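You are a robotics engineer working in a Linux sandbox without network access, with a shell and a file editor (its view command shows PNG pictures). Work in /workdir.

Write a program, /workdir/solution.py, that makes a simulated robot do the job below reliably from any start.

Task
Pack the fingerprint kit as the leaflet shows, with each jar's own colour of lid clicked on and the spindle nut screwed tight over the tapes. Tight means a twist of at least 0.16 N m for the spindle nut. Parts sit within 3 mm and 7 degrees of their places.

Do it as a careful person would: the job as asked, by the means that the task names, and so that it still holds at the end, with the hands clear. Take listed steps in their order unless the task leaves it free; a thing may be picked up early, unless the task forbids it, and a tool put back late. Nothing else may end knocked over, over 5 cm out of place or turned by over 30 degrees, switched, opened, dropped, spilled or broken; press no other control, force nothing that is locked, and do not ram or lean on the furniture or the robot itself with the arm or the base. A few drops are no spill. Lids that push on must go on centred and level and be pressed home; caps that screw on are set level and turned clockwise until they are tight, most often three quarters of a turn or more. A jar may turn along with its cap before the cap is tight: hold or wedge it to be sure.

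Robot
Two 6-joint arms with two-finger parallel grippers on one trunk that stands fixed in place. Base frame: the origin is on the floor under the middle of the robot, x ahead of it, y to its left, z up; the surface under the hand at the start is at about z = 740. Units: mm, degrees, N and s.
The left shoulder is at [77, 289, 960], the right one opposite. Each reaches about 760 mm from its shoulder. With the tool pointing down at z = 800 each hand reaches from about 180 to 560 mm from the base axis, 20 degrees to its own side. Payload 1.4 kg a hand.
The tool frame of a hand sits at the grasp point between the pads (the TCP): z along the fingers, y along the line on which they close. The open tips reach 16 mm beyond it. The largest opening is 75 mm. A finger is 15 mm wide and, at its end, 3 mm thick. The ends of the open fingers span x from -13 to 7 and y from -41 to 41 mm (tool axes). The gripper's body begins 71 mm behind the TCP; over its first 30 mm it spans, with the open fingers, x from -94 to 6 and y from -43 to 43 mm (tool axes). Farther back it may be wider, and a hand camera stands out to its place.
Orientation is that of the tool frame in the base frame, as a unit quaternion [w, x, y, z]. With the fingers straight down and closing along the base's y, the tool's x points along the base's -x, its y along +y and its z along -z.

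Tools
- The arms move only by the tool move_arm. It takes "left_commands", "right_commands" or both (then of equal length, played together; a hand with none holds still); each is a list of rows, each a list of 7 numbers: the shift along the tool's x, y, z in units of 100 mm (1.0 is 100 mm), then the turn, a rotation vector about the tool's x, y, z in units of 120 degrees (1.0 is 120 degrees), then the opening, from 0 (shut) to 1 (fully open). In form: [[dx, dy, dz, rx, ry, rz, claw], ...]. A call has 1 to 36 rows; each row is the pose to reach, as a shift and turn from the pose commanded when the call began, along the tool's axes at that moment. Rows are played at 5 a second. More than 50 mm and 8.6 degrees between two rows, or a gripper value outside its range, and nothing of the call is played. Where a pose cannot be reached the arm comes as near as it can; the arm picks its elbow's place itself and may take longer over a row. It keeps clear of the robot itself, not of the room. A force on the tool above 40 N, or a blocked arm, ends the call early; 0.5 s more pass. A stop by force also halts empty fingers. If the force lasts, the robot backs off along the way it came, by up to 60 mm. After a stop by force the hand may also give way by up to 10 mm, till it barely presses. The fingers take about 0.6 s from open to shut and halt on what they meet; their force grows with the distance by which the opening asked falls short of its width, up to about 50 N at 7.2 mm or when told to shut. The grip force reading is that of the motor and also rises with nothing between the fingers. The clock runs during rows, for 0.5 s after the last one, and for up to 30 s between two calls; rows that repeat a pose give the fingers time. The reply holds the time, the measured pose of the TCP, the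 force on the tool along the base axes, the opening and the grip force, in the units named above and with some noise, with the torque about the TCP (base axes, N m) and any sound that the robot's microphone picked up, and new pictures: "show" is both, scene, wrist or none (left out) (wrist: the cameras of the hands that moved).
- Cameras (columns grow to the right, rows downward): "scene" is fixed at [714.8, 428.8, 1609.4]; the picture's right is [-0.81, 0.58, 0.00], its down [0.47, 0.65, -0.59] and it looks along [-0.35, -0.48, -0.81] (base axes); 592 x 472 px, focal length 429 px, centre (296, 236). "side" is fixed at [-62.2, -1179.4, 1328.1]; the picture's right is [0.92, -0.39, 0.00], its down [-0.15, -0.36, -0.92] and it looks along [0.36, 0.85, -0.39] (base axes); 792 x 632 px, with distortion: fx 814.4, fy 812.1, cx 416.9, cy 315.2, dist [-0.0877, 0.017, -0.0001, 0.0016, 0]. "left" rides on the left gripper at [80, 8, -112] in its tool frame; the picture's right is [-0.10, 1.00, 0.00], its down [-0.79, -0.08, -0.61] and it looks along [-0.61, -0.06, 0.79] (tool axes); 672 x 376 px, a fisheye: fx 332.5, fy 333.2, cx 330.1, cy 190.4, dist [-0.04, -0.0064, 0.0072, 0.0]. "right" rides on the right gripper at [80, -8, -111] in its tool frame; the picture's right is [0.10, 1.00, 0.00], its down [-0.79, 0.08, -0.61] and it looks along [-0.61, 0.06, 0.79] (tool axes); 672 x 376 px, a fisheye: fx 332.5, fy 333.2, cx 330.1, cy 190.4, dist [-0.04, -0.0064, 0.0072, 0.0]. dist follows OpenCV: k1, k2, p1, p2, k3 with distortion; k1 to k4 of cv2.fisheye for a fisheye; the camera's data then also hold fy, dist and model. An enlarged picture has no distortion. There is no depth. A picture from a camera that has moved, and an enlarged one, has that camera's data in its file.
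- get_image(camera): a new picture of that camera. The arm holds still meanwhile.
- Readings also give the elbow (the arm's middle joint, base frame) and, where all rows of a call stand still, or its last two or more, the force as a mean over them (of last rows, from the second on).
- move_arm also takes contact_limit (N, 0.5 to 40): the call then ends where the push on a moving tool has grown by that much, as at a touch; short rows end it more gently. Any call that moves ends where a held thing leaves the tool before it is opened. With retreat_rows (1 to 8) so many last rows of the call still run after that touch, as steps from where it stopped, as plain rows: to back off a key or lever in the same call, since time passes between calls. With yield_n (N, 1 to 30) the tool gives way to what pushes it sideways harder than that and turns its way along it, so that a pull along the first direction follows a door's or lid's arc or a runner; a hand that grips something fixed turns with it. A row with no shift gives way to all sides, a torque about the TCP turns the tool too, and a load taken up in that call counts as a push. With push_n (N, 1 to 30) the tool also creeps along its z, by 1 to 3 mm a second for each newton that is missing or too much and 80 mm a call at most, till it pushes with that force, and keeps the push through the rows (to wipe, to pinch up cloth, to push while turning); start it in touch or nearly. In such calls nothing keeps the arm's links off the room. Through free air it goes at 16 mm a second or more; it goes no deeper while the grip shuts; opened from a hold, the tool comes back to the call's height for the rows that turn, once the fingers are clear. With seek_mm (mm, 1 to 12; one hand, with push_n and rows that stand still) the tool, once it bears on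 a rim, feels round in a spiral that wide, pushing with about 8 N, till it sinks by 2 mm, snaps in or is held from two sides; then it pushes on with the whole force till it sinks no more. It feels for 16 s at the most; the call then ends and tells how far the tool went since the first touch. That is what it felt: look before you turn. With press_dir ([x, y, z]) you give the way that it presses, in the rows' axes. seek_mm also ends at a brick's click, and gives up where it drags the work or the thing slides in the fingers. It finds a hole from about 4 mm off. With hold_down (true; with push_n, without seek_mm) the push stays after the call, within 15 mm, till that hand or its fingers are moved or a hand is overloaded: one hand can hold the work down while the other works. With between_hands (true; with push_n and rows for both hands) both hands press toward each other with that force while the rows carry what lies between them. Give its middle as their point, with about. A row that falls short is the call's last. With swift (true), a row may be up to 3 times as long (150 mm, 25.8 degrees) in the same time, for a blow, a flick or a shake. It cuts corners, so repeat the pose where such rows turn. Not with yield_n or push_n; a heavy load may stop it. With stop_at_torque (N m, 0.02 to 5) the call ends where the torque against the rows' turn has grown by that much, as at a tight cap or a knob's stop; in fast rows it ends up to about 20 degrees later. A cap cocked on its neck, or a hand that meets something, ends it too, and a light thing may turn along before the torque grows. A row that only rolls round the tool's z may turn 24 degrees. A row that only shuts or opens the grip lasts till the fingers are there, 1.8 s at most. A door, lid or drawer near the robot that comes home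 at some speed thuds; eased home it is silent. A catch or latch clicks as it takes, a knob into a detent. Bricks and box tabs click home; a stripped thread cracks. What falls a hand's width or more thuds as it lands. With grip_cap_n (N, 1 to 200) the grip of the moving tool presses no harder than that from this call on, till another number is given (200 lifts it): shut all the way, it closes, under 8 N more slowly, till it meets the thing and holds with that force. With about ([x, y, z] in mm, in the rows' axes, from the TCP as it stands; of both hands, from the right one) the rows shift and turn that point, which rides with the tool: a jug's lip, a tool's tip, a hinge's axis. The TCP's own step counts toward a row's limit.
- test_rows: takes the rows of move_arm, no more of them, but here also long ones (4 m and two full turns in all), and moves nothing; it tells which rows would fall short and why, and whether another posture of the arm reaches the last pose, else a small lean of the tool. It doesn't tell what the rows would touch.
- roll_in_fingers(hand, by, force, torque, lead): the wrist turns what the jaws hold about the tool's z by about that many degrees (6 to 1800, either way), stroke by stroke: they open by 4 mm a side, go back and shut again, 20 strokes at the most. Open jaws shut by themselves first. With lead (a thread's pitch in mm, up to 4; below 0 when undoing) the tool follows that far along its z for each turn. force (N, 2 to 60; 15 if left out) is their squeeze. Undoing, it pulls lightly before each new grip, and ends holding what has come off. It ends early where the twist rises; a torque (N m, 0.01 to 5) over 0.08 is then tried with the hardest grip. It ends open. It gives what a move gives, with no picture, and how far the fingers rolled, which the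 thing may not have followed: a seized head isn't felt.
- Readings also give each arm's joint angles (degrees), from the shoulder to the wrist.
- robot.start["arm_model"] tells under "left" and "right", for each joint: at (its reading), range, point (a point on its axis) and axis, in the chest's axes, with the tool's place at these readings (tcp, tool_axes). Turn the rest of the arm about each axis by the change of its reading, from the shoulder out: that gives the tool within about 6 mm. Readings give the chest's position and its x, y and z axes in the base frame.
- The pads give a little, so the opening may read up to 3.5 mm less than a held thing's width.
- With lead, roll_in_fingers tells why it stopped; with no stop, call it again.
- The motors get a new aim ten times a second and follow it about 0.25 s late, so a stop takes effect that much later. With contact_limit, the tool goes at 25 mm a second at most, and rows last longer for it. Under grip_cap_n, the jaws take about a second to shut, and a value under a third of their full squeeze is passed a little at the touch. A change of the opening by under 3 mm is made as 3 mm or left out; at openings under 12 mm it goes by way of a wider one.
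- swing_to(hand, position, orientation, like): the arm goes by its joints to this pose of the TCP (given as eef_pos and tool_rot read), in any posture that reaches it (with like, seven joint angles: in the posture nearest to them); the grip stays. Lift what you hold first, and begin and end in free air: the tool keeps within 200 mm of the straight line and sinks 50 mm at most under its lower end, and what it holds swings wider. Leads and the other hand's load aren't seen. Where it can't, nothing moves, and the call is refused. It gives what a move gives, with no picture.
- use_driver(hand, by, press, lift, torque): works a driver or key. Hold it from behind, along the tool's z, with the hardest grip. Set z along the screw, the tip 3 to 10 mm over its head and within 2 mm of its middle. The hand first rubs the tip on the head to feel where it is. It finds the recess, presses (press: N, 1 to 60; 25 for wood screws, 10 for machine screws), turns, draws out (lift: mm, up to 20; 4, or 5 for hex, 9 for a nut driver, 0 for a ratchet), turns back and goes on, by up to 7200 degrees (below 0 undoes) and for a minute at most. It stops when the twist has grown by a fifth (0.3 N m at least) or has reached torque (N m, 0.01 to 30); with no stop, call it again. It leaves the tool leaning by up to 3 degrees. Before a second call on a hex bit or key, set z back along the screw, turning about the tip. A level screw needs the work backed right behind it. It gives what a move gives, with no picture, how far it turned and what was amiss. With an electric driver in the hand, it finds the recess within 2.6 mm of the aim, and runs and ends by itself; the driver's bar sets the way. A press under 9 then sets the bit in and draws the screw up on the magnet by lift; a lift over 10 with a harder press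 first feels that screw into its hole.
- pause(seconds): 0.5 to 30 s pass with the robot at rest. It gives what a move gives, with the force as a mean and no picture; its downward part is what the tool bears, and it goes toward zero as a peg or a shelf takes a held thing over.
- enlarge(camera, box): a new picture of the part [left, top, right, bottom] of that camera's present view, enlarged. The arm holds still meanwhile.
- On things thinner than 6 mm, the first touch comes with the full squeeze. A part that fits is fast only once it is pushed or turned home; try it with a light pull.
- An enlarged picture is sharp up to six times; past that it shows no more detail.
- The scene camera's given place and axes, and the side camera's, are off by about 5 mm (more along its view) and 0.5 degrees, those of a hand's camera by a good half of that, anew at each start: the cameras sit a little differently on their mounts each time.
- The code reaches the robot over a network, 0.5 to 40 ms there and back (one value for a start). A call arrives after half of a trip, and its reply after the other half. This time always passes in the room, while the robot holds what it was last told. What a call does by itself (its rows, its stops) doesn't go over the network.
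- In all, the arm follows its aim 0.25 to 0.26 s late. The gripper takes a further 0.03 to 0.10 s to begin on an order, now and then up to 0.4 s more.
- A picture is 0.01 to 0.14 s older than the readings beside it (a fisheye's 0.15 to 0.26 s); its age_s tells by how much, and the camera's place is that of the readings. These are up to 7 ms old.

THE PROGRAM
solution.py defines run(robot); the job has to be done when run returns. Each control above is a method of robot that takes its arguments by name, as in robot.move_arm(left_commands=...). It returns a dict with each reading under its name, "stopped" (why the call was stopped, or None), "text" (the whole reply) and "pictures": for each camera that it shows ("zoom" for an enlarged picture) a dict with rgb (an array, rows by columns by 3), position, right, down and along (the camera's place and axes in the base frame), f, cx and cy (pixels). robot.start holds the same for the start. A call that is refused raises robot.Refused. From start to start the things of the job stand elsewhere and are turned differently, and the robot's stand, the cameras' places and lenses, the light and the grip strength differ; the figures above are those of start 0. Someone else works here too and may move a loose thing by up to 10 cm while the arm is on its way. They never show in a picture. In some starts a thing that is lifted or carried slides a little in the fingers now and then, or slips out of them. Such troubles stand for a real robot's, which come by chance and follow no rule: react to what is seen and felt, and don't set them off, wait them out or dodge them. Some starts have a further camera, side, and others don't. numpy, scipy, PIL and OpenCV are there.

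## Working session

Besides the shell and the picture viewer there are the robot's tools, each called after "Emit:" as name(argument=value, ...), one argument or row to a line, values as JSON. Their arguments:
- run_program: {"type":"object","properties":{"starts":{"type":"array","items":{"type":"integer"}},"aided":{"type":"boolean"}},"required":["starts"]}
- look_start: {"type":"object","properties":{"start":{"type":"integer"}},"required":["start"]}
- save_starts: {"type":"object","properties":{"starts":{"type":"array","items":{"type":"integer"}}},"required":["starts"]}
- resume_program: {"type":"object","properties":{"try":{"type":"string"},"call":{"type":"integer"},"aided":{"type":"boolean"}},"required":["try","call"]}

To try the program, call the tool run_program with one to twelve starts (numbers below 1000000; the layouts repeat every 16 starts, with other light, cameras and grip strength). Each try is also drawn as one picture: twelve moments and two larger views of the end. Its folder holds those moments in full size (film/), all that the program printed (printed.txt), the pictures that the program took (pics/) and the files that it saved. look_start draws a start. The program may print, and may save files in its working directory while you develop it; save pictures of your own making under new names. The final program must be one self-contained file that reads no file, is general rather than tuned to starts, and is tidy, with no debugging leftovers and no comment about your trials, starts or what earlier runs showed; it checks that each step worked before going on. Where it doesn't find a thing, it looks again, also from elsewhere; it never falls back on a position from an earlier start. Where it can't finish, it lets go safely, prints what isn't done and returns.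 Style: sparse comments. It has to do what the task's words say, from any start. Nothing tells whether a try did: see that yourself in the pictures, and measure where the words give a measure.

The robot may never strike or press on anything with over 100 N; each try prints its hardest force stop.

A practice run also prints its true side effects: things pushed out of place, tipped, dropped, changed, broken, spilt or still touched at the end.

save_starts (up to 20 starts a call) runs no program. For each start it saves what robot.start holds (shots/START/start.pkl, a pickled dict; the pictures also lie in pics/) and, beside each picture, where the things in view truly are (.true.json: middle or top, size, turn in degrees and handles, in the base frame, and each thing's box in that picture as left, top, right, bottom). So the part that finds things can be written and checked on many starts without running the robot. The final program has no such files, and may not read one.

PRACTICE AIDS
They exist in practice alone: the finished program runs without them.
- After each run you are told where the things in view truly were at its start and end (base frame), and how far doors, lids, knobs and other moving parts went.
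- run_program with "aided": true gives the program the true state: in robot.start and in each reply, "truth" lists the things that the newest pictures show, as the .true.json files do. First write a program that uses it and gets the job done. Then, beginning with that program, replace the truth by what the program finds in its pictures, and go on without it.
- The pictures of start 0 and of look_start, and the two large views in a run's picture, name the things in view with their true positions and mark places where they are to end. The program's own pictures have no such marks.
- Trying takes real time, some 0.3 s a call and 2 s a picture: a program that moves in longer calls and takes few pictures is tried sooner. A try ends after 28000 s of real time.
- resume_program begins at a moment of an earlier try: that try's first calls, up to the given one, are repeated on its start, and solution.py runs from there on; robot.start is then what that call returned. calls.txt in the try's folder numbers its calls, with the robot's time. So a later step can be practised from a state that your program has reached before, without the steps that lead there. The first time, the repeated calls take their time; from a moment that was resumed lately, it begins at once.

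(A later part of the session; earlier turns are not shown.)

```bash
cd /workdir && ls && cat mk.sh && wc -l src/*.py
```

```text
base.py
cal1.pkl
cal2.py
cal3.py
calls.py
cam.py
det0.pkl
det8.pkl
drift.py
ed.py
ent.py
exp.py
exp_a.py
exp_cal.py
exp_nut.py
exp_nut2.py
exp_nut3.py
exp_nut4.py
exp_res.py
exp_servo.py
fingerG.npy
fitprof.py
inhand.py
ins.sh
lay.py
lg.sh
log.txt
mk.sh
mm.py
mont.py
mz.py
off.py
offl.py
old
pics
pt.sh
rim.py
runs
sh.py
shots
slips.py
solution.py
src
st.py
start0
surv.py
t.py
t10.py
t11.py
t12.py
t13.py
t14.py
t15.py
t16.py
t17.py
t18.py
t19.py
t2.py
t20.py
t21.py
t22.py
t23.py
t24.py
t25.py
t26.py
t27.py
t28.py
t29.py
t3.py
t30.py
t31.py
t32.py
t33.py
t34.py
t35.py
t36.py
t37.py
t4.py
t5.py
t6.py
t7.py
t8.py
t9.py
v
#!/bin/bash
# mk.sh [-f] files... : concatenates into solution.py; -f strips the #DBG lines
python3 - "$@" <<'P'
import sys
files=sys.argv[1:];final=files[0]=='-f';out=''
for f in files[final:]:
    s=open(f).read()
    if '#MAIN\n' in s: s=s.split('#MAIN\n',1)[1]
    out+=s
if final: out=''.join(l for l in out.splitlines(True) if '#DBG' not in l)
compile(out,'solution.py','exec')
open('solution.py','w').write(out)
P
  209 src/a_geom.py
  164 src/b_shapes.py
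  171 src/c1_track.py
  101 src/c2_detect.py
  234 src/d_arm.py
  228 src/e_world.py
  150 src/f_survey.py
  165 src/g_plan.py
  328 src/h_job.py
 1750 total
```

```bash
cd /workdir && cat src/h_job.py
```

```text
from g_plan import *
#MAIN


# ---------------------------------------------------------------- the job

CREEP = np.array([0.18, 0.07, 0.18, 0.05, 0.3, 0.05])
SLIDES = {way: (np.r_[way * Z, 0, 0, 0], [0.5, 0.2, 1.5, 0.2, 1, 0.2]) for way in range(-16, 13, 4)}
SLIPS = [doubt for way, doubt in SLIDES.items() if way <= 0] + [(0, 10 * CREEP)]
KNOCKS = [*SLIDES.values(), (0, 10 * CREEP), (0, 25 * CREEP)]
SEATED = [0.7, 0.7, 1.5, 1.0, 1.0, 1.0]
PECKS = np.vstack([np.zeros((2, 3)), 1.6 * circle(5), 3.2 * circle(6)])
TIGHT = 0.24


def centred(T, part):
    """A part's pose in the tool's frame, once the fingers have squared it up between them."""
    up = unit(T[:3, 2] * [1, 0, 1])
    side = unit(T[:3, 1] - up * (up @ T[:3, 1])) if part.is_round else max(Y, -Y, np.cross(up, Y), np.cross(Y, up), key=lambda v: v @ T[:3, 1])
    return pose(T[:3, 3] * [1, 0, 1], np.c_[np.cross(side, up), side, up])


class Packer(Planner):
    unsure = True  # whether the table has to be looked over before the next step
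    way, setbacks = None, 0  # the plan for the part in hand, and how often it was tried

    def reach_for(self, part, plan):
        """Brings the open fingers around a part, looking twice on the way down."""
        arm = plan.arm
        target = lambda height: raised(part.pose @ plan.grasp, height)
        for other in self.arms:
            if other is not arm:
                self.park(other)
        lift = hover_height(part, plan.grip)
        self.travel(arm, target(lift), min(OPEN, plan.grip.width + SPARE))
        for height, tolerance in ((lift - 20, np.inf), (0, 1.5)):
            fit = self.look(arm, part, [(0, [5, 5, 0, 0, 0, 0 if part.is_round else 5])])[part]
            if not part.done and self.misses(arm, part, fit):
                part.deny('it is not where it was seen')
            arm.lower(target(height), PAD, tolerance)

    def grips(self, plan, force):
        plan.arm.squeeze(force)
        log('  gripped', plan.arm.width)  #DBG
        return abs(plan.arm.width - plan.grip.width) < 5

    def take(self, part, plan):
        arm, before = plan.arm, (self.belief.mean.copy(), self.belief.cov.copy())
        try:
            self.reach_for(part, plan)
            log('  off', to_twist(inverse(part.pose @ plan.grasp) @ arm.pose))  #DBG
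            if not self.grips(plan, part.kind.squeeze):
                part.deny('the fingers did not close on it')
        except Failure:
            self.belief.mean, self.belief.cov = before  # the looks may have fitted the wrong edges
            raise
        part.origin = part.pose
        part.put(arm.pose @ centred(inverse(arm.pose) @ part.pose, part), [1, 0.4, 0.7, 0.7, 0.7, 0.7], arm)
        arm.load = part
        arm.rise(30)
        self.check_load(arm, KNOCKS)
        log('  in hand', to_twist(plan.grasp @ part.local(self.belief.mean)), arm.width)  #DBG

    def check_load(self, arm, doubts=SLIPS):
        """Measures how the part sits in the fingers."""
        part = arm.load
        if arm.width < 6:
            raise Failure('it has slipped out of the fingers')
        self.belief.loosen(part.block, CREEP)
        return self.look(arm, part, doubts)

    def holding(self, arm, T):
        """The tool pose that puts the held part at this pose."""
        return T @ inverse(arm.load.local(self.belief.mean))

    def foot(self, arm):
        return arm.load.local(self.belief.mean)[:3, 3]

    def seat(self, part):
        return self.caddy.pose @ part.seat

    def offset(self, part):
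        return (inverse(self.seat(part)) @ part.pose)[:3, 3]

    def bring(self, arm, seat, entry):
        """Carries the held part to over a seat; returns the tool's pose by the part's height over that seat."""
        part = arm.load
        turns = spin(Z, np.arange(0, 360, 6.0 if part.is_round else 180))
        for spare in (1, 4, 8):
            costs = self.rate(arm, self.holding(arm, raised(seat() @ turns, spare)), arm.width + SPARE, entry + 25, self.obstacles(arm, part))
            if np.isfinite(costs.min()):
                break
        else:
            raise Failure('its place is out of reach')
        turn = turns[costs.argmin()]
        target = lambda height: self.holding(arm, raised(seat() @ turn, height))
        log('  bring', spare, costs.min(), heading_of(target(0)), arm.solve(target(0)))  #DBG
        self.travel(arm, target(entry + 26 + 12 * (part.kind.shape is TAPE)))
        return target

    def release(self, plan, parent):
        arm, part = plan.arm, plan.arm.load
        resting = part.pose
        arm.open(arm.width + SPARE)
        arm.load = None
        part.put(resting, SEATED, parent)
        arm.rise(hover_height(part, plan.grip))
        return self.look(arm, part, [(0, [2, 2, 8, 3, 3, 0])])[part]

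    def set_down(self, plan):
        arm, part = plan.arm, plan.arm.load
        entry = DEPTH if plan.site[2, 3] > TABLE + 3 else 0
        target = self.bring(arm, lambda: plan.site, entry)
        for height in (entry + 10, -1):
            self.check_load(arm)
            arm.slide(target(height), self.foot(arm), step=6)
        self.release(plan, None)
        rest = plan.site @ spin(Z, yaw_of(inverse(plan.site) @ part.pose))
        part.stand(pose([*part.pose[:2, 3], rest[2, 3]], rest[:3, :3]), 1.5)

    def align(self, arm, doubts):
        """Looks at the held part over the caddy, with the fixed cameras too where the hand's own leaves doubt."""
        part = arm.load
        seen = [self.check_load(arm, doubts)]
        if not seen[0][part].good: log('  NOT SEEN in hand')  #DBG
        spread = np.diag(self.belief.predict(lambda x: inverse(self.caddy.locate(x)) @ part.locate(x))[1])
        log('  align', self.offset(part), lean_of(part.pose), '+-', np.sqrt(spread), 'force', arm.force)  #DBG
        if spread[:2].sum() > 0.25 or not (seen[0][part].good and seen[0][self.caddy].good):
            seen += self.watch(part, [] if seen[0][part].good else doubts)
            log('  watched', self.offset(part), lean_of(part.pose))  #DBG
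        fits = [fits[self.caddy] for fits in seen]
        if any(fit.amiss for fit in fits) and not any(fit.size >= 20 and fit.share > 0.58 for fit in fits):
            raise Failure('the caddy is not where it was seen')

    def sinks(self, arm):
        """Lets the held part creep into its seat; returns whether it went in."""
        part, entry = arm.load, arm.load.kind.entry
        is_below = lambda height, aside: self.offset(part)[2] < height and norm(self.offset(part)[:2]) < aside and arm.width > 6
        arm.creep(self.offset(part)[2] - entry + 8, 4)
        log('  entered', self.offset(part), entry - 4, 'force', arm.force[2])  #DBG
        if part.kind is NUTS and not is_below(entry - 4, 4):
            arm.creep(6, 8, seek_mm=4)
            log('  sought', self.offset(part))  #DBG
        if not is_below(entry - 4, 4):
            return False
        for force in (4, 7) if part.kind not in (LIDS, NUTS) else ():
            arm.creep(self.offset(part)[2] + 4, force)
            log('  deeper', self.offset(part), 'force', arm.force[2])  #DBG
            if is_below(4, 8):
                break
        return is_below(10, 8)

    def enter(self, arm, target):
        """Lowers the held part into its seat, trying all around where it lands on the rim."""
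        entry, doubts = arm.load.kind.entry, SLIPS
        for aside in pose(PECKS):
            for height, tolerance in ((entry + 13, np.inf), (entry + 3, 1.2)):
                self.align(arm, doubts)
                arm.lower(aside @ target(height), self.foot(arm), tolerance)
            inside = self.sinks(arm)
            arm.sync()
            if inside:
                return
            log('  RIM')  #DBG
            arm.slide(target(entry + 24))
            doubts = KNOCKS
        raise Failure('it does not go in')

    def press(self, arm):
        lid, rest = arm.load, arm.aim
        arm.heard = ''
        for force in (14, 22, 29, 35):
            arm.bear(-force * Z, point=self.foot(arm), rows=3, hold=2)
            log('  press', force, self.offset(lid), lean_of(lid.pose), arm.force, arm.torque)  #DBG
            if 'snap' in arm.heard:
                break
        arm.send(np.linspace(arm.aim, rest, 4)[1:], hold=2)
        if 'snap' not in arm.heard:
            self.check_load(arm, KNOCKS)
            if self.offset(lid)[2] > 1.2:
                raise Failure('it did not click')

    def start_thread(self, arm, target):
        seat = self.seat(arm.load)
        poses = seat @ spin(-Z, np.arange(0, 91, 5.0)) @ inverse(seat) @ target(self.offset(arm.load)[2] - 1)
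        usable = np.isfinite(self.rate(arm, poses, arm.width + SPARE, 30, self.obstacles(arm, arm.load))).cumprod().sum()
        log('  first stroke', 5 * usable - 5)  #DBG
        if usable > 1:
            arm.twist(poses[:usable], TIGHT)

    def insert(self, plan):
        arm, part = plan.arm, plan.arm.load
        target = self.bring(arm, lambda: self.seat(part), part.kind.entry)
        self.enter(arm, target)
        if part.kind is LIDS:
            self.press(arm)
        elif part.kind is NUTS:
            self.start_thread(arm, target)
        part.done = part.kind in (LIDS, NUTS)
        fit = self.release(plan, self.caddy)
        log('  seated', fit.good, fit.amiss, self.offset(part), lean_of(part.pose), 'caddy', self.caddy.pose[:3, 3])  #DBG
        if not part.done:
            if fit.amiss and self.misses(arm, part, fit):
                part.deny('it did not stay in its place')
            if norm(self.offset(part)) > 8 or lean_of(part.pose) > 8:
                raise Failure('it does not sit right')
            part.put(self.seat(part) @ spin(Z, yaw_of(inverse(self.seat(part)) @ part.pose)), SEATED, self.caddy)
            part.done = True

    def tighten(self, nut):
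        """Turns the nut clockwise, stroke by stroke, till it is down and its torque stops the hand twice."""
        plan, sweep = self.plan_strokes(nut)
        arm, stops = plan.arm, 0
        self.reach_for(nut, plan)
        grasp = spin(Z, yaw_of(inverse(self.seat(nut)) @ nut.pose)) @ plan.grasp
        tool = lambda angles: raised(self.seat(nut), self.offset(nut)[2] - 0.5) @ spin(-Z, angles) @ grasp
        for _ in range(int(3000 / sweep) + 4):
            low = self.offset(nut)[2] < 1
            if not self.grips(plan, 50 if low else 20):
                raise Failure('the fingers did not close on it')
            stopped = arm.twist(tool(np.linspace(0, sweep, int(sweep / (2.5 if low else 7)) + 2)[1:]), TIGHT)
            log('  stroke', self.offset(nut), 'head', heading_of(arm.pose), 'T', arm.torque, 'w', arm.width, arm.heard)  #DBG
            stops = stops + 1 if stopped else 0
            arm.open(plan.grip.width + SPARE)
            if stops >= (2 if low else 4):
                break
            turned = sweep / 2 + wrap(heading_of(tool(sweep / 2)) - heading_of(arm.pose))
            arm.follow(arm.solve(tool(np.linspace(turned, 0, 12)[1:])), hold=1)
            self.belief.loosen(nut.block, [0, 0, 0.4, 0, 0, 0])
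            if self.look(arm, nut, [(0, [2, 2, 3, 3, 3, 0])])[self.caddy].amiss:
                raise Failure('the caddy is not where it was seen')
        arm.rise(hover_height(nut, plan.grip))
        if not (low and stops >= 2):
            raise Failure('it does not screw down tight')
        return True

    @property
    def carrier(self):
        return next((arm for arm in self.arms if arm.load), None)

    def withdraw(self, arm):
        arm.sync()
        if arm.load:
            arm.squeeze(arm.load.kind.squeeze)
            if arm.width < 6:
                arm.load.lose()
                arm.load = None
        if arm.pose[2, 3] < 925:
            if not arm.load:
                arm.open(max(arm.opening, arm.width + SPARE))
            arm.rise(60)

    def take_stock(self):
        for arm in self.arms:
            self.withdraw(arm)
        if self.carrier:
            self.check_caddy(self.fixed_shots() + [(self.carrier, self.snap(self.carrier))])
        else:
            self.survey()
        self.unsure = False

    def attempt(self, step, part, tries):
        """Repeats a step till it says that it is done, and takes stock after each failure."""
        for arm in self.arms:
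            arm.snags.clear()
        for _ in range(tries):
            try:
                if self.unsure:
                    self.take_stock()
                self.venture = None
                if step(part):
                    return True
            except (Failure, ValueError, self.robot.Refused) as failure:
                log('FAILURE', part.name, failure, __import__('traceback').format_exc() if isinstance(failure, ValueError) else '')  #DBG
                self.dump()  #DBG
                print(f'{part.name}: {failure}')
                self.unsure = True
                if self.venture:
                    self.venture[0].snags.append(self.venture[1])
        return False

    def put_back(self, part):
        if self.carrier:
            sites = [part.origin, *self.free_sites(part)]
            self.set_down(self.way._replace(site=sites[np.clip(self.setbacks - 3, 0, len(sites) - 1)]))
        return True

    def pack(self, part):
        """Moves a part to its seat or to a site on the way; after two failures with it in hand, it is put back."""
        if not part.known:
            raise Failure('it is not to be seen')
        if not (part.done or self.carrier):
            self.way, self.setbacks = self.plan(part), 0
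            self.take(part, self.way)
        if self.carrier:
            self.setbacks += 1
            if self.setbacks > 2:
                self.put_back(part)
            elif self.way.site is not None:
                self.set_down(self.way)
            else:
                self.insert(self.way)
        return part.done

    def work(self):
        """Packs all parts in order; returns what is left undone."""
        undone = []
        for part in self.parts.values():
            log('=====', part.name, time.process_time()); self.dump() if self.caddy.known else 0  #DBG
            if self.carrier or part.support in undone or not self.attempt(self.pack, part, 8):
                undone.append(part.name)
                self.attempt(self.put_back, part, 3)
            elif part.kind is NUTS and not self.attempt(self.tighten, part, 3):
                undone.append(f'{part.name} (not tight)')
        return undone


def run(robot):
    packer = Packer(robot)
    undone = packer.work()
    for arm in packer.arms:
        try:
            packer.withdraw(arm)
            if not arm.load:
                packer.park(arm)
        except (Failure, ValueError, robot.Refused) as failure:
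            print(f'{arm.name} hand: {failure}')
    print('Not done: ' + ', '.join(undone) if undone else 'The kit is packed.')
```

```bash
cd /workdir && cat src/d_arm.py src/e_world.py
```

```text
from c2_detect import *
#MAIN


# ---------------------------------------------------------------- the arms

FRICTION = np.array([0.04, 0.3, 0.15, 0.55, 0.4, 0.45])
STIFFNESS = np.array([5.2, 6.1, 4.5, 0.38, 0.18, 0.16])
BACKLASH = np.array([0.137, 0.055, 0.015, 0.08, 0.04, 0.04])
SAG = np.array([0, 0.035, 0.045, 0.3, 0.6, 0])
WANDER = np.array([0.05, 0.06, 0.06, 0.09, 0.09, 0.09])
FOOTING = np.array([0, 0, -3, 0, -1.0, 0])
PARKED = np.array([-35, -35, 115, 70, 90, 0], float)
OPEN = 75.0
PAD = np.array([-0.5, 0, 11])
BODY = Solids([(pose(), FURNITURE.solids[1:])])
FINGER = np.array([  # spheres: x, z, radius
    (5, 14.5, 1.5), (-0.5, 14.5, 1.5), (-6, 10, 2), (5, 8, 2), (-12, 4, 2.3), (4.5, 1, 2.5), (-4, 2, 2.5), (-19, -3, 2.8),
    (4, -7, 3.2), (-8, -8, 3), (-25, -11, 3.5), (3.5, -15, 4), (-10, -17, 4), (-33, -21, 5), (2, -24, 5.5), (-15, -27, 6),
    (-42, -31, 7), (0, -35, 8), (-20, -38, 8.5), (-55, -42, 8), (-3, -48, 11), (-25, -52, 11), (-48, -52, 10), (-68, -49, 9),
    (-86, -51, 9)])
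HAND = np.vstack([grid(range(-84, 0, 20), (-33, -11, 11, 33), [-70], [11]), grid([-44], [0], (-100, -130, -160), [30]),
                  (-85, 0, -95, 18), grid(range(0, 70, 15), [0], [-120], [9]),
                  moved(pose((85, 0, -115)) @ spin(Y, -37), grid(*[(-5.5, 5.5)] * 3, [7]))])
LIMBS = {1: grid([0], [0], range(135, 270, 65), [42]), 2: np.c_[between((0, 0, 30), (245, 0, 60), 5), np.full(5, 36)],
         3: np.array([(0, 0, 0, 38), (50, 0, -74, 38), (78, 0, -74, 34)])}


def reachable(q):
    if not np.isfinite(q).all():
        raise Failure('a pose is out of reach')
    return q


def limb_spheres(side, q):
    frames = links(side, q)
    return np.concatenate([moved(frames[i], spheres) for i, spheres in LIMBS.items()], -2)


def hand_spheres(side, opening):
    x, z, radius = FINGER.T
    hand = HAND + np.outer(HAND[:, 0] >= 0, [0, 8 * side, 0, 0])
    return np.vstack([np.c_[x, sign * (opening / 2 + radius), z, radius] for sign in (1, -1)] + [hand])


class Arm:
    """Moves one arm, and learns how its true pose differs from what its motors read."""

    def __init__(self, robot, belief, name):
        self.robot, self.belief, self.name, self.side = robot, belief, name, SIDES[name]
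        self.errors = belief.add(np.r_[0.8, 0.7, 0.7, 3.5, 3, 3, 0.02 + BACKLASH / 4, 0.03 + SAG / 4])
        self.wander = belief.add(WANDER)
        self.base = belief.add([13, 7, 4, 0.3, 0.5, 0.5])
        self.mount = belief.add([3, 3, 3, 0.3, 0.3, 0.3])
        self.leads = np.array([-FRICTION, FRICTION])
        self.play, self.q, self.opening, self.load, self.heard = np.zeros(6), None, OPEN, None, ''
        self.snags = []  # tool poses near which something went wrong
        self.read(robot.start)
        self.command = forward(self.side, self.q)
        self.eye = inverse(self.command) @ Picture(robot.start['pictures'][name]).nominal

    def read(self, reply, path=()):
        get = lambda key: np.array(reply[f'{self.name}_{key}'])
        q = get('joint angles')[[0, 1, 3, 4, 5, 6]]
        T, turn = forward(self.side, q), Rotation.from_quat(np.roll(get('tool_rot'), -1))
        miss = np.r_[get('eef_pos') - T[:3, 3], (turn * Rotation.from_matrix(T[:3, :3].T)).as_rotvec(degrees=True)]
        rates = jacobian(self.side, q) * np.repeat([np.pi / 180, 1], 3)[:, None]
        q = q + np.linalg.solve(rates.T @ rates + np.eye(6), rates.T @ miss)
        if self.q is not None:
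            steps = np.diff(np.vstack([self.q, *path, q]), axis=0)
            for step in steps:
                self.play = self.play_after(step)
            self.belief.fade(self.wander, np.exp(-abs(steps).sum(0) / 10 - abs(steps).sum() / 100), WANDER)
        self.q, self.width = q, float(get('gripper_width'))
        self.force, self.torque = get('force'), get('ft_torque')
        self.heard += str(reply.get('heard') or '')
        self.clock = reply['clock']  #DBG

    def play_after(self, step):
        return np.clip(self.play + step / 0.15, -1, 1)

    def offsets(self, x, q):
        """True joint angles less their readings: zero errors, play, sag, and a shift of the arm's foot that fades at full stretch."""
        *frames, tool = links(self.side, q)
        reach = np.hypot(*np.moveaxis(np.array(frames + [tool])[..., :2, 3] - shoulder(self.side)[:2], -1, 0))
        hand = (reach[4] + reach[6]) / 2
        weight = np.stack([0 * hand, 11 * reach[2] + 9 * reach[3] + 13 * hand - 33 * reach[1],
                           9 * (reach[3] - reach[2]) + 13 * (hand - reach[2]), 12 * (hand - reach[3]),
                           700 * np.cos(np.radians(q[..., 4])), 0 * hand], -1) / 1000
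        zero, play, sag = np.split(x[..., self.errors], 3, -1)
        nudge = pose(shoulder(self.side)) @ from_twist(0.01 * (FOOTING + x[..., self.base])) @ pose(-shoulder(self.side))
        shift = 100 * (backward(self.side, nudge @ tool) - q)
        shift *= 8.6 / np.maximum(abs(shift).max(-1, keepdims=True), 8.6)
        return zero + (play - BACKLASH) * self.play_after(q - self.q) + (sag + SAG) * weight + shift + x[..., self.wander]

    def locate(self, x, q=None):
        q = self.q if q is None else q
        return forward(self.side, q + self.offsets(x, q))

    def camera(self, x, picture):
        return self.locate(x) @ self.eye @ from_twist(x[..., self.mount])

    @property
    def pose(self):
        return self.locate(self.belief.mean)

    def solids(self, whole=True):
        """What hides things from a camera; the hand's own sees only the fingers."""
        groups = [(self.pose, finger_shape(self.width).solids)]
        if whole:
            limbs = limb_spheres(self.side, backward(self.side, self.pose))
            spheres = np.vstack([limbs, moved(self.pose, hand_spheres(self.side, 0)[-17:])])
            groups.append((pose(), np.c_[spheres[:, [0, 1, 2, 3, 3, 3]], np.ones(len(spheres))]))
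        return groups

    def solve(self, T):
        """The readings at which the tool truly has these poses."""
        q = true = backward(self.side, T)
        for _ in range(7):
            q = true - self.offsets(self.belief.mean, q)
        return q

    def leeway(self, q):
        """Room to the joint limits and to the robot's body; the robot enforces both on its readings."""
        spheres = moved(forward(self.side, q), hand_spheres(self.side, 90))
        spheres[..., -8:, 3] += 15  # the camera
        return np.minimum(slack(q), (BODY.distance(spheres[..., :3], 60) - spheres[..., 3]).min(-1) - 4)

    def send(self, path, opening=None, hold=0, **options):
        """Plays one row for each set of joint angles; returns why the arm stopped short, if it did."""
        self.opening = self.opening if opening is None else float(np.clip(opening, 0, OPEN))
        path = reachable(np.vstack([path] + [path[-1]] * hold))
        for part in np.array_split(path, (len(path) + 35) // 36):
            poses = forward(self.side, part)
            rows = np.c_[to_twist(inverse(self.command) @ poses) / np.repeat([100, 120], 3), np.full(len(part), self.opening / OPEN)]
            reply = self.robot.move_arm(**{f'{self.name}_commands': rows.tolist()}, **options)
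            extra = {k: v for k, v in reply.items() if v and not k.startswith(('left', 'right', 'chest', 'clock', 'pictures', 'text'))}; lines = [l for l in reply['text'].split('\n') if not l.startswith(('left_', 'right_', 'chest', 'clock')) and 'joints allow' not in l]  #DBG
            if extra or lines: log('    REPLY', extra, lines)  #DBG
            if reply['stopped'] or 'out of reach' in reply['text']:
                self.read(reply)
                self.command = forward(self.side, self.q)
                return reply['stopped'] or 'out of reach'
            self.read(reply, part[:-hold - 3])
            self.command = poses[-1]
        return ''

    @property
    def aim(self):
        return backward(self.side, self.command)

    def sync(self):
        """Gives the last command anew, since a stop of either arm shifts the commands of both."""
        position, turn = self.command[:3, 3], np.roll(Rotation.from_matrix(self.command[:3, :3]).as_quat(), 1)
        with suppress(self.robot.Refused):
            self.read(self.robot.swing_to(hand=self.name, position=position.tolist(), orientation=turn.tolist(),
                                          like=np.insert(self.aim, 2, 0).tolist()))
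            return  #DBG
        log('    SYNC REFUSED')  #DBG

    def follow(self, *legs, speed=1.0, **options):
        """Runs through legs of joint angles, easing in and out, and leading each joint by its friction at the end."""
        rows = self.aim[None]
        for leg in legs:
            path = reachable(np.vstack([rows[-1], leg]))
            path = np.vstack([np.linspace(a, b, 8, endpoint=False) for a, b in zip(path, path[1:])] + [path[-1]])
            poses = forward(self.side, path)
            steps = to_twist(inverse(poses[:-1]) @ poses[1:])
            clock = np.r_[0, np.cumsum(np.maximum(norm(steps[:, :3], axis=1) / 44, norm(steps[:, 3:], axis=1) / 7.2) / speed + 1e-6)]
            moments = easing(int(clock[-1]) + 3) * clock[-1]
            rows = np.vstack([rows, np.array([np.interp(moments, clock, joint) for joint in path.T]).T])
        rows[-1] += self.lead(rows[-1] - rows[-3])
        return self.send(rows[1:], **options)

    def slide(self, T, point=np.zeros(3), step=12, hold=2, **options):
        """A straight move that brings a point of the tool to its place; wrist joints that are nearly right stay put."""
        start, goal = self.pose, reachable(self.solve(T))
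        still = abs(goal - self.q) < [0, 0, 0, 0, 0.6, 0.6]
        near = self.locate(self.belief.mean, np.where(still, self.q, goal))
        way = to_twist(inverse(start) @ pose(locus(T, point) - locus(near, point)) @ near)
        count = int(max(norm(way[:3]), 5 * norm(way[3:])) / step) + 3
        path = self.solve(start @ from_twist(np.outer(easing(count), way)))
        self.goal = np.where(still, self.q, path[-1])
        return self.send(path + np.where(still, self.aim - path[-1], self.lead(path[-1] - self.q)), hold=hold, **options)

    def lead(self, change):
        share = np.clip(change / 0.06, -1, 1)
        return self.leads.mean(0) + share * (self.leads[1] - self.leads[0]) / 2

    def lower(self, T, point=np.zeros(3), tolerance=np.inf):
        """Comes down to a pose in free air, anew if it lands too far aside, and learns how far the joints trail."""
        for attempt in range(5):
            if attempt:
                self.slide(raised(T, 8), point, hold=0)
                self.sync()
            start = self.q
            if self.slide(T, point):
                raise Failure('the arm was stopped on its way down')
            for j in np.flatnonzero(abs(self.goal - start) > 0.4):
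                self.leads[int(self.goal[j] > start[j]), j] += 0.2 * np.clip(self.goal[j] - self.q[j], -0.3, 0.3)
            miss = locus(self.pose, point) - locus(T, point)
            log('    lower', miss, 'dq', self.goal - start, 'err', self.goal - self.q)  #DBG
            if norm(miss * [1, 1, 0.4]) < tolerance + 0.2 * attempt:
                return
        if norm(miss) > 4:
            raise Failure('the hand does not get to its place')

    def bear(self, force=np.zeros(3), torque=np.zeros(3), point=np.zeros(3), rows=1, **options):
        """Aims each joint beyond its reading by as much as gives this force and torque at a point of the tool."""
        rates = jacobian(self.side, backward(self.side, self.pose))
        effort = rates.T @ np.r_[force / 1000, torque + np.cross(self.pose[:3, :3] @ point, force) / 1000]
        return self.send(np.linspace(self.aim, self.q + effort / STIFFNESS, rows + 1)[1:], **options)

    def rise(self, height):
        """Goes straight up, as far as the arm reaches."""
        poses = raised(self.pose, np.arange(height, 0, -5))
        usable = self.leeway(self.solve(poses)) > min(0, self.leeway(self.q)) - 1
        if usable.any():
            self.slide(poses[usable.argmax()])

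    def creep(self, depth, force, **options):
        """Goes down by about this much or till it bears on something. Rows that stand still don't scatter the aim."""
        self.send(self.aim[None], hold=int(depth / 1.8), push_n=force, press_dir=(-self.command[2, :3]).tolist(), **options)
        self.command = forward(self.side, self.q)

    def twist(self, poses, torque):
        """Turns through the poses; returns whether the torque ended that early."""
        path = self.solve(poses)
        return 'torque' in self.send(path + self.lead(path[-1] - path[-2]), hold=1, stop_at_torque=torque)

    def squeeze(self, force):
        self.send(self.aim[None], 0, hold=2, grip_cap_n=force)

    def open(self, opening):
        self.send(self.aim[None], opening, hold=2)
from d_arm import *
#MAIN


# ---------------------------------------------------------------- the kit

Grip = namedtuple('Grip', 'width tips heading')  # height of the fingertips over the foot; heading None: any
Kind = namedtuple('Kind', 'shape patch foot entry squeeze grips')  # foot: its height at the start; entry: the way into its seat
DEPTH = 22
JARS = Kind(JAR, ((20.5, 20.5), 0, 44), 0, DEPTH, 35, [Grip(42, 25, None)])
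LIDS = Kind(LID, ((22.4, 22.4), 0, 15), 0, 10, 50, [Grip(44.8, 2.5, None)])
CARDS = Kind(CARD, ((8, 28), 14, 66, False), 8, DEPTH, 18, [Grip(56, 44, 0), Grip(16, 42, 90)])
INKS = CARDS._replace(shape=INK)
TAPES = Kind(TAPE, ((27, 27), 0, 24), 0, 50, 25, [Grip(54, 5, None)])
NUTS = Kind(NUT, ((18, 18), 0, 18), 0, 12, 25, [Grip(36, 4, None), Grip(36, 9, None)])
TORCHES = Kind(TORCH, ((12.5, 12.5), 0, 84), 0, DEPTH, 35, [Grip(28.8, 64, None)])
LOUPES = Kind(LOUPE, ((19, 19), 0, 40), 0, DEPTH, 30, [Grip(35, 29, None)])
BRUSHES = Kind(BRUSH, ((6, 6), 20, 82), 6, DEPTH, 15, [Grip(24, 112, None)])
WANDS = Kind(WAND, ((8, 8), 82, 102), 6, DEPTH, 35, [Grip(15.8, 80, None)])
KIT = [  # in the leaflet's order: name, kind, colour, place of the foot on the caddy, what it rests on
    ('black jar', JARS, BLACK, (-125, -40, -DEPTH), None),
    ('white jar', JARS, WHITE, (-60, -40, -DEPTH), None),
    ('red jar', JARS, RED, (5, -40, -DEPTH), None),
    ('black lid', LIDS, BLACK, (-125, -40, 36 - DEPTH), 'black jar'),
    ('white lid', LIDS, WHITE, (-60, -40, 36 - DEPTH), 'white jar'),
    ('red lid', LIDS, RED, (5, -40, 36 - DEPTH), 'red jar'),
    ('white cards', CARDS, WHITE, (66, -40, -DEPTH), None),
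    ('black cards', CARDS, BLACK, (104, -40, -DEPTH), None),
    ('ink box', INKS, BLUE, (142, -40, -DEPTH), None),
    ('lower tape', TAPES, YELLOW, (125, 40, 0), None),
    ('upper tape', TAPES._replace(entry=26), YELLOW, (125, 40, 24), 'lower tape'),
    ('spindle nut', NUTS, BLACK, (125, 40, 50), 'upper tape'),
    ('torch', TORCHES, PURPLE, (-5, 42, -DEPTH), None),
    ('loupe', LOUPES, BRASS, (53, 42, -DEPTH), None),
    ('outer brush', BRUSHES, ORANGE, (-140, 42, -DEPTH), None),
    ('inner brush', BRUSHES, ORANGE, (-98, 42, -DEPTH), None),
    ('wand', WANDS, BLACK, (-56, 42, -DEPTH), None)]


class Thing:
    def __init__(self, belief, name, shape, patch=None):
        self.belief, self.name, self.shape, self.patch = belief, name, shape, patch
        self.block = belief.add(np.ones(6))
        self.base = self.pivot = self.parent = None

    def put(self, T, sigma, parent=None):
        """The uncertainty is about the thing's foot in the parent's axes or, in a hand, about the pads in upright axes."""
        local = T if parent is None else inverse(parent.pose) @ T
        up = local[:3, 2]
        self.pivot = pose(PAD, np.c_[np.cross(Y, up), Y, up]) if isinstance(parent, Arm) else pose(local[:3, 3])
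        self.base, self.parent = inverse(self.pivot) @ local, parent
        self.belief.fade(self.block, 0, sigma)

    def local(self, x):
        return self.pivot @ from_twist(x[..., self.block]) @ self.base

    def locate(self, x):
        return self.local(x) if self.parent is None else self.parent.locate(x) @ self.local(x)

    @property
    def pose(self):
        return self.locate(self.belief.mean)

    @property
    def known(self):
        return self.base is not None


class Part(Thing):
    def __init__(self, belief, name, kind, colour, seat, support):
        super().__init__(belief, name, kind.shape, Patch(colour, *kind.patch))
        self.kind, self.seat, self.support = kind, pose(seat), support
        self.is_round, self.done = kind.grips[0].heading is None, False
        self.origin, self.last, self.denied = None, None, []

    def lose(self):
        self.last, self.base = self.pose[:3, 3], None

    def deny(self, reason):
        self.lose()
        self.denied.append(self.last)
        raise Failure(reason)

    def stand(self, T, spread):
        lean = 1.0 if self.kind.foot else 0.05
        self.put(T, [spread, spread, 0.1 + lean / 3, lean, lean, 0.01 if self.is_round else spread])


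class FixedCamera:
    def __init__(self, belief, name, picture):
        self.name, self.picture = name, picture
        self.block = belief.add([7, 7, 7, 0.5, 0.5, 0.5])

    def camera(self, x, picture):
        place = picture.nominal[:3, 3]
        return pose(place) @ from_twist(x[..., self.block]) @ pose(-place) @ picture.nominal


class World:
    """What is known of the things on the table, kept up to date from the cameras."""

    def __init__(self, robot):
        self.robot, self.belief = robot, Belief()
        self.arms = [Arm(robot, self.belief, name) for name in SIDES]
        pictures = robot.start['pictures']
        self.cameras = [FixedCamera(self.belief, name, Picture(pictures[name])) for name in ('scene', 'side') if name in pictures]
        self.caddy = Thing(self.belief, 'caddy', CADDY, Patch(GREEN, (170, 80), TABLE - DECK, 0, False))
        self.leaflet = Thing(self.belief, 'leaflet', LEAFLET, Patch(GREEN, (1, 73), 11, 80, False))
        self.racks = [Thing(self.belief, 'brush rack', BRUSH_RACK), Thing(self.belief, 'card rack', CARD_RACK)]
        self.parts = {row[0]: Part(self.belief, *row) for row in KIT}

    def things(self, *left_out):
        things = [self.caddy, *self.parts.values(), *self.racks, self.leaflet]
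        return [thing for thing in things if thing.known and thing not in left_out]

    def robot_solids(self, source):
        return [(pose(2 * (X + Z)), FURNITURE.solids[1:])] + [group for arm in self.arms for group in arm.solids(whole=arm is not source)]

    def view(self, source, picture):
        return View(picture, source.camera(self.belief.mean, picture), Solids(self.robot_solids(source)))

    def fit(self, source, picture, thing, blinds):
        relative = lambda x: inverse(source.camera(x, picture)) @ thing.locate(x)
        to_camera = inverse(source.camera(self.belief.mean, picture))
        # The line where a part enters the caddy looks like its foot, so the deck hides a little more than it does.
        groups = blinds + [(raised(other.pose, 2.5 * (other is self.caddy)), other.shape.cores) for other in self.things(thing)]
        fit = Fit(picture, thing.shape, *self.belief.predict(relative), Solids([(to_camera @ T, rows) for T, rows in groups]))
        share, count = (0.55, 60) if thing is self.caddy else (0.36 if isinstance(source, Arm) else 0.6, 20)
        agrees = fit.share > share + 0.03 * fit.surprise and fit.surprise < 9
        fit.good, fit.amiss = agrees and fit.count >= count, not agrees and fit.size >= count
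        log('     ', source.name, thing.name, 'ok' if fit.good else 'NO', 'share', fit.share, 'n', fit.count, 'of', fit.size, 'sur', fit.surprise, to_twist(inverse(fit.guess) @ fit.pose)) if fit.count and not getattr(self, 'quiet', 0) else 0  #DBG
        return fit, relative

    def observe(self, source, picture, things, doubts={}):
        """Fits each thing to the picture and learns from it; a doubt is a way in which it may have shifted meanwhile."""
        blinds, fits, belief = self.robot_solids(source), {}, self.belief
        for thing in things:
            if isinstance(thing.parent, Arm) and thing in doubts: self.dump(source.name, thing.name, picture.nominal, name='h%03d.pkl' % (self.shots + 1))  #DBG
            fit, relative = self.fit(source, picture, thing, blinds)
            merit = lambda other, weight=50 / max(fit.size, 30): weight * other.score - other.surprise ** 2 / 2
            before = belief.mean, belief.cov
            options = [(merit(fit) + 4, fit, before)]
            for block, shift, sigma in doubts.get(thing, ()) if fit.share < 0.8 or fit.surprise > 4 else ():
                belief.mean, belief.cov = (value.copy() for value in before)
                belief.mean[block] += shift
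                belief.loosen(block, sigma)
                self.quiet = True  #DBG
                other, _ = self.fit(source, picture, thing, blinds)
                self.quiet = False  #DBG
                options += [(merit(other), other, (belief.mean, belief.cov))] * int(other.good)
            _, fit, (belief.mean, belief.cov) = max(options, key=lambda option: option[0])
            if fit is not options[0][1]: log('    DOUBT', thing.name, source.name, 'share', options[0][1].share, fit.share, 'merit', options[0][0], _, to_twist(inverse(options[0][1].guess) @ fit.pose))  #DBG
            if fit.good:
                self.belief.update(relative, fit.pose, fit.information, fit.pull)
            fits[thing] = fit
            if fit.good and isinstance(source, Arm): pickle.dump(dict(arm=source.name, q=source.q, play=source.play, load=source.load and source.load.name, thing=thing.name, held=thing.parent is source, pose=fit.pose, info=fit.information, pull=fit.pull, nominal=picture.nominal, t=float(source.clock), share=fit.share, count=fit.count, shot=getattr(self, 'shots', 0) + 1), open('fits.pkl', 'ab'))  #DBG
            self.draw(picture, fit)  #DBG
        self.save(source, picture)  #DBG
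        return fits

    def draw(self, picture, fit):  #DBG
        if not hasattr(picture, 'drawn'): picture.drawn = cv2.resize((255 * (picture.rgb[:, :, ::-1] / 255) ** 0.7).astype(np.uint8), None, fx=1.5, fy=1.5, interpolation=cv2.INTER_CUBIC)  #DBG
        if fit.count:  #DBG
            for (u, v), hit in zip(picture.project(apply(fit.pose, fit.rows[:, 0])) * 1.5 + 0.25, fit.hits): cv2.circle(picture.drawn, (int(u * 4), int(v * 4)), 3, ((0, 255, 0) if fit.good else (255, 255, 0)) if hit else (0, 0, 255), -1, cv2.LINE_AA, 2)  #DBG
    def dump(self, *args, name=None):  #DBG
        file = name or 'd%03d.pkl' % self.shots  #DBG
        robots = [self.robot] + [a.robot for a in self.arms]; self.robot = self.arms[0].robot = self.arms[1].robot = None  #DBG
        def state(o): return {k: v for k, v in vars(o).items() if isinstance(v, (np.ndarray, float, bool, int, type(None)))}  #DBG
        things = [self.caddy, *self.parts.values(), *self.racks, self.leaflet]  #DBG
        name = lambda o: o and o.name  #DBG
        pickle.dump(dict(args=args, belief=state(self.belief), world=state(self), arms=[(state(a), name(a.load)) for a in self.arms], things=[(state(t), name(t.parent)) for t in things]), open(file, 'wb'))  #DBG
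        self.robot, self.arms[0].robot, self.arms[1].robot = robots  #DBG
    def restore(self, file):  #DBG
        d = pickle.load(open(file, 'rb')); things = [self.caddy, *self.parts.values(), *self.racks, self.leaflet]; by = {o.name: o for o in things + self.arms}  #DBG
        vars(self.belief).update(d['belief']); vars(self).update({k: v for k, v in d['world'].items() if k != 'robot'})  #DBG
        for a, (st, load) in zip(self.arms, d['arms']): st.pop('robot', 0); vars(a).update(st); a.load = by.get(load)  #DBG
        for t, (st, parent) in zip(things, d['things']): vars(t).update(st); t.parent = by.get(parent)  #DBG
        return d['args']  #DBG
    def save(self, source, picture):  #DBG
        self.shots = getattr(self, 'shots', 0) + 1  #DBG
        log('   shot', self.shots, 't', max(float(a.clock) for a in self.arms))  #DBG
        if hasattr(picture, 'drawn'): cv2.imwrite('s%03d.jpg' % self.shots, picture.drawn, [cv2.IMWRITE_JPEG_QUALITY, 85])  #DBG

    def near(self, point, radius):
        things = sorted(self.things(self.caddy, self.leaflet), key=lambda thing: norm(thing.pose[:2, 3] - point[:2]))
        return [self.caddy] * self.caddy.known + [thing for thing in things if norm(thing.pose[:2, 3] - point[:2]) < radius]

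    def snap(self, source):
        return Picture(self.robot.get_image(camera=source.name)['pictures'][source.name])

    def zoom(self, source, point, size):
        """An enlarged picture, so many mm wide, around a point; None if the camera doesn't show it."""
        place = source.camera(self.belief.mean, source.picture)
        local = apply(inverse(place), point[None])
        centre = source.picture.project(local)[0]
        if local[0, 2] < 20 or not source.picture.holds(centre):
            return None
        half = np.minimum(max(size * source.picture.focal[0] / norm(local), source.picture.size[0] / 6), source.picture.size) / 2
        centre = np.clip(centre, half, source.picture.size - half)
        box = [int(value) for value in (*(centre - half), *(centre + half))]
        return Picture(self.robot.enlarge(camera=source.name, box=box)['pictures']['zoom'])

    def look(self, arm, part, doubts):
        """What the hand's camera shows near the tool."""
        arm.picture = self.snap(arm)
        doubts = {part: [(part.block, *doubt) for doubt in doubts], self.caddy: [(arm.wander, 0, 5 * WANDER)]}
        return self.observe(arm, arm.picture, self.near(arm.pose[:3, 3], 130), doubts)

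    def misses(self, arm, part, fit):
        """Whether edges and colour in the hand's last picture speak against the part being at its place."""
        if fit.size < 20 or fit.good and fit.share > 0.45:
            return False
        colour = part.patch.match([self.view(arm, arm.picture)], part.pose[None])[0]
        log('  colour', colour, 'share', fit.share, fit.size)  #DBG
        return fit.share + max(colour, 0) / 2 < 0.55

    def watch(self, part, doubts):
        """What the fixed cameras show near a part."""
        point, doubts = locus(part.pose, 25 * Z), {part: [(part.block, *doubt) for doubt in doubts]}
        shots = [(camera, self.zoom(camera, point, 220)) for camera in self.cameras]
        return [self.observe(camera, picture, self.near(point, 130), doubts) for camera, picture in shots if picture]

    def check_mount(self, arm, picture):
        relative = lambda x: inverse(arm.camera(x, picture)) @ arm.locate(x)
        fit = Fit(picture, finger_shape(arm.width), *self.belief.predict(relative), Solids([]))
        if fit.share > 0.6: pickle.dump(dict(arm=arm.name, q=arm.q, play=arm.play, thing='fingers', pose=fit.pose, info=fit.information, pull=fit.pull, nominal=picture.nominal, t=float(arm.clock)), open('fits.pkl', 'ab'))  #DBG
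        if fit.share > 0.6:
            self.belief.update(relative, fit.pose, 0.3 * fit.information, 0.3 * fit.pull)
```

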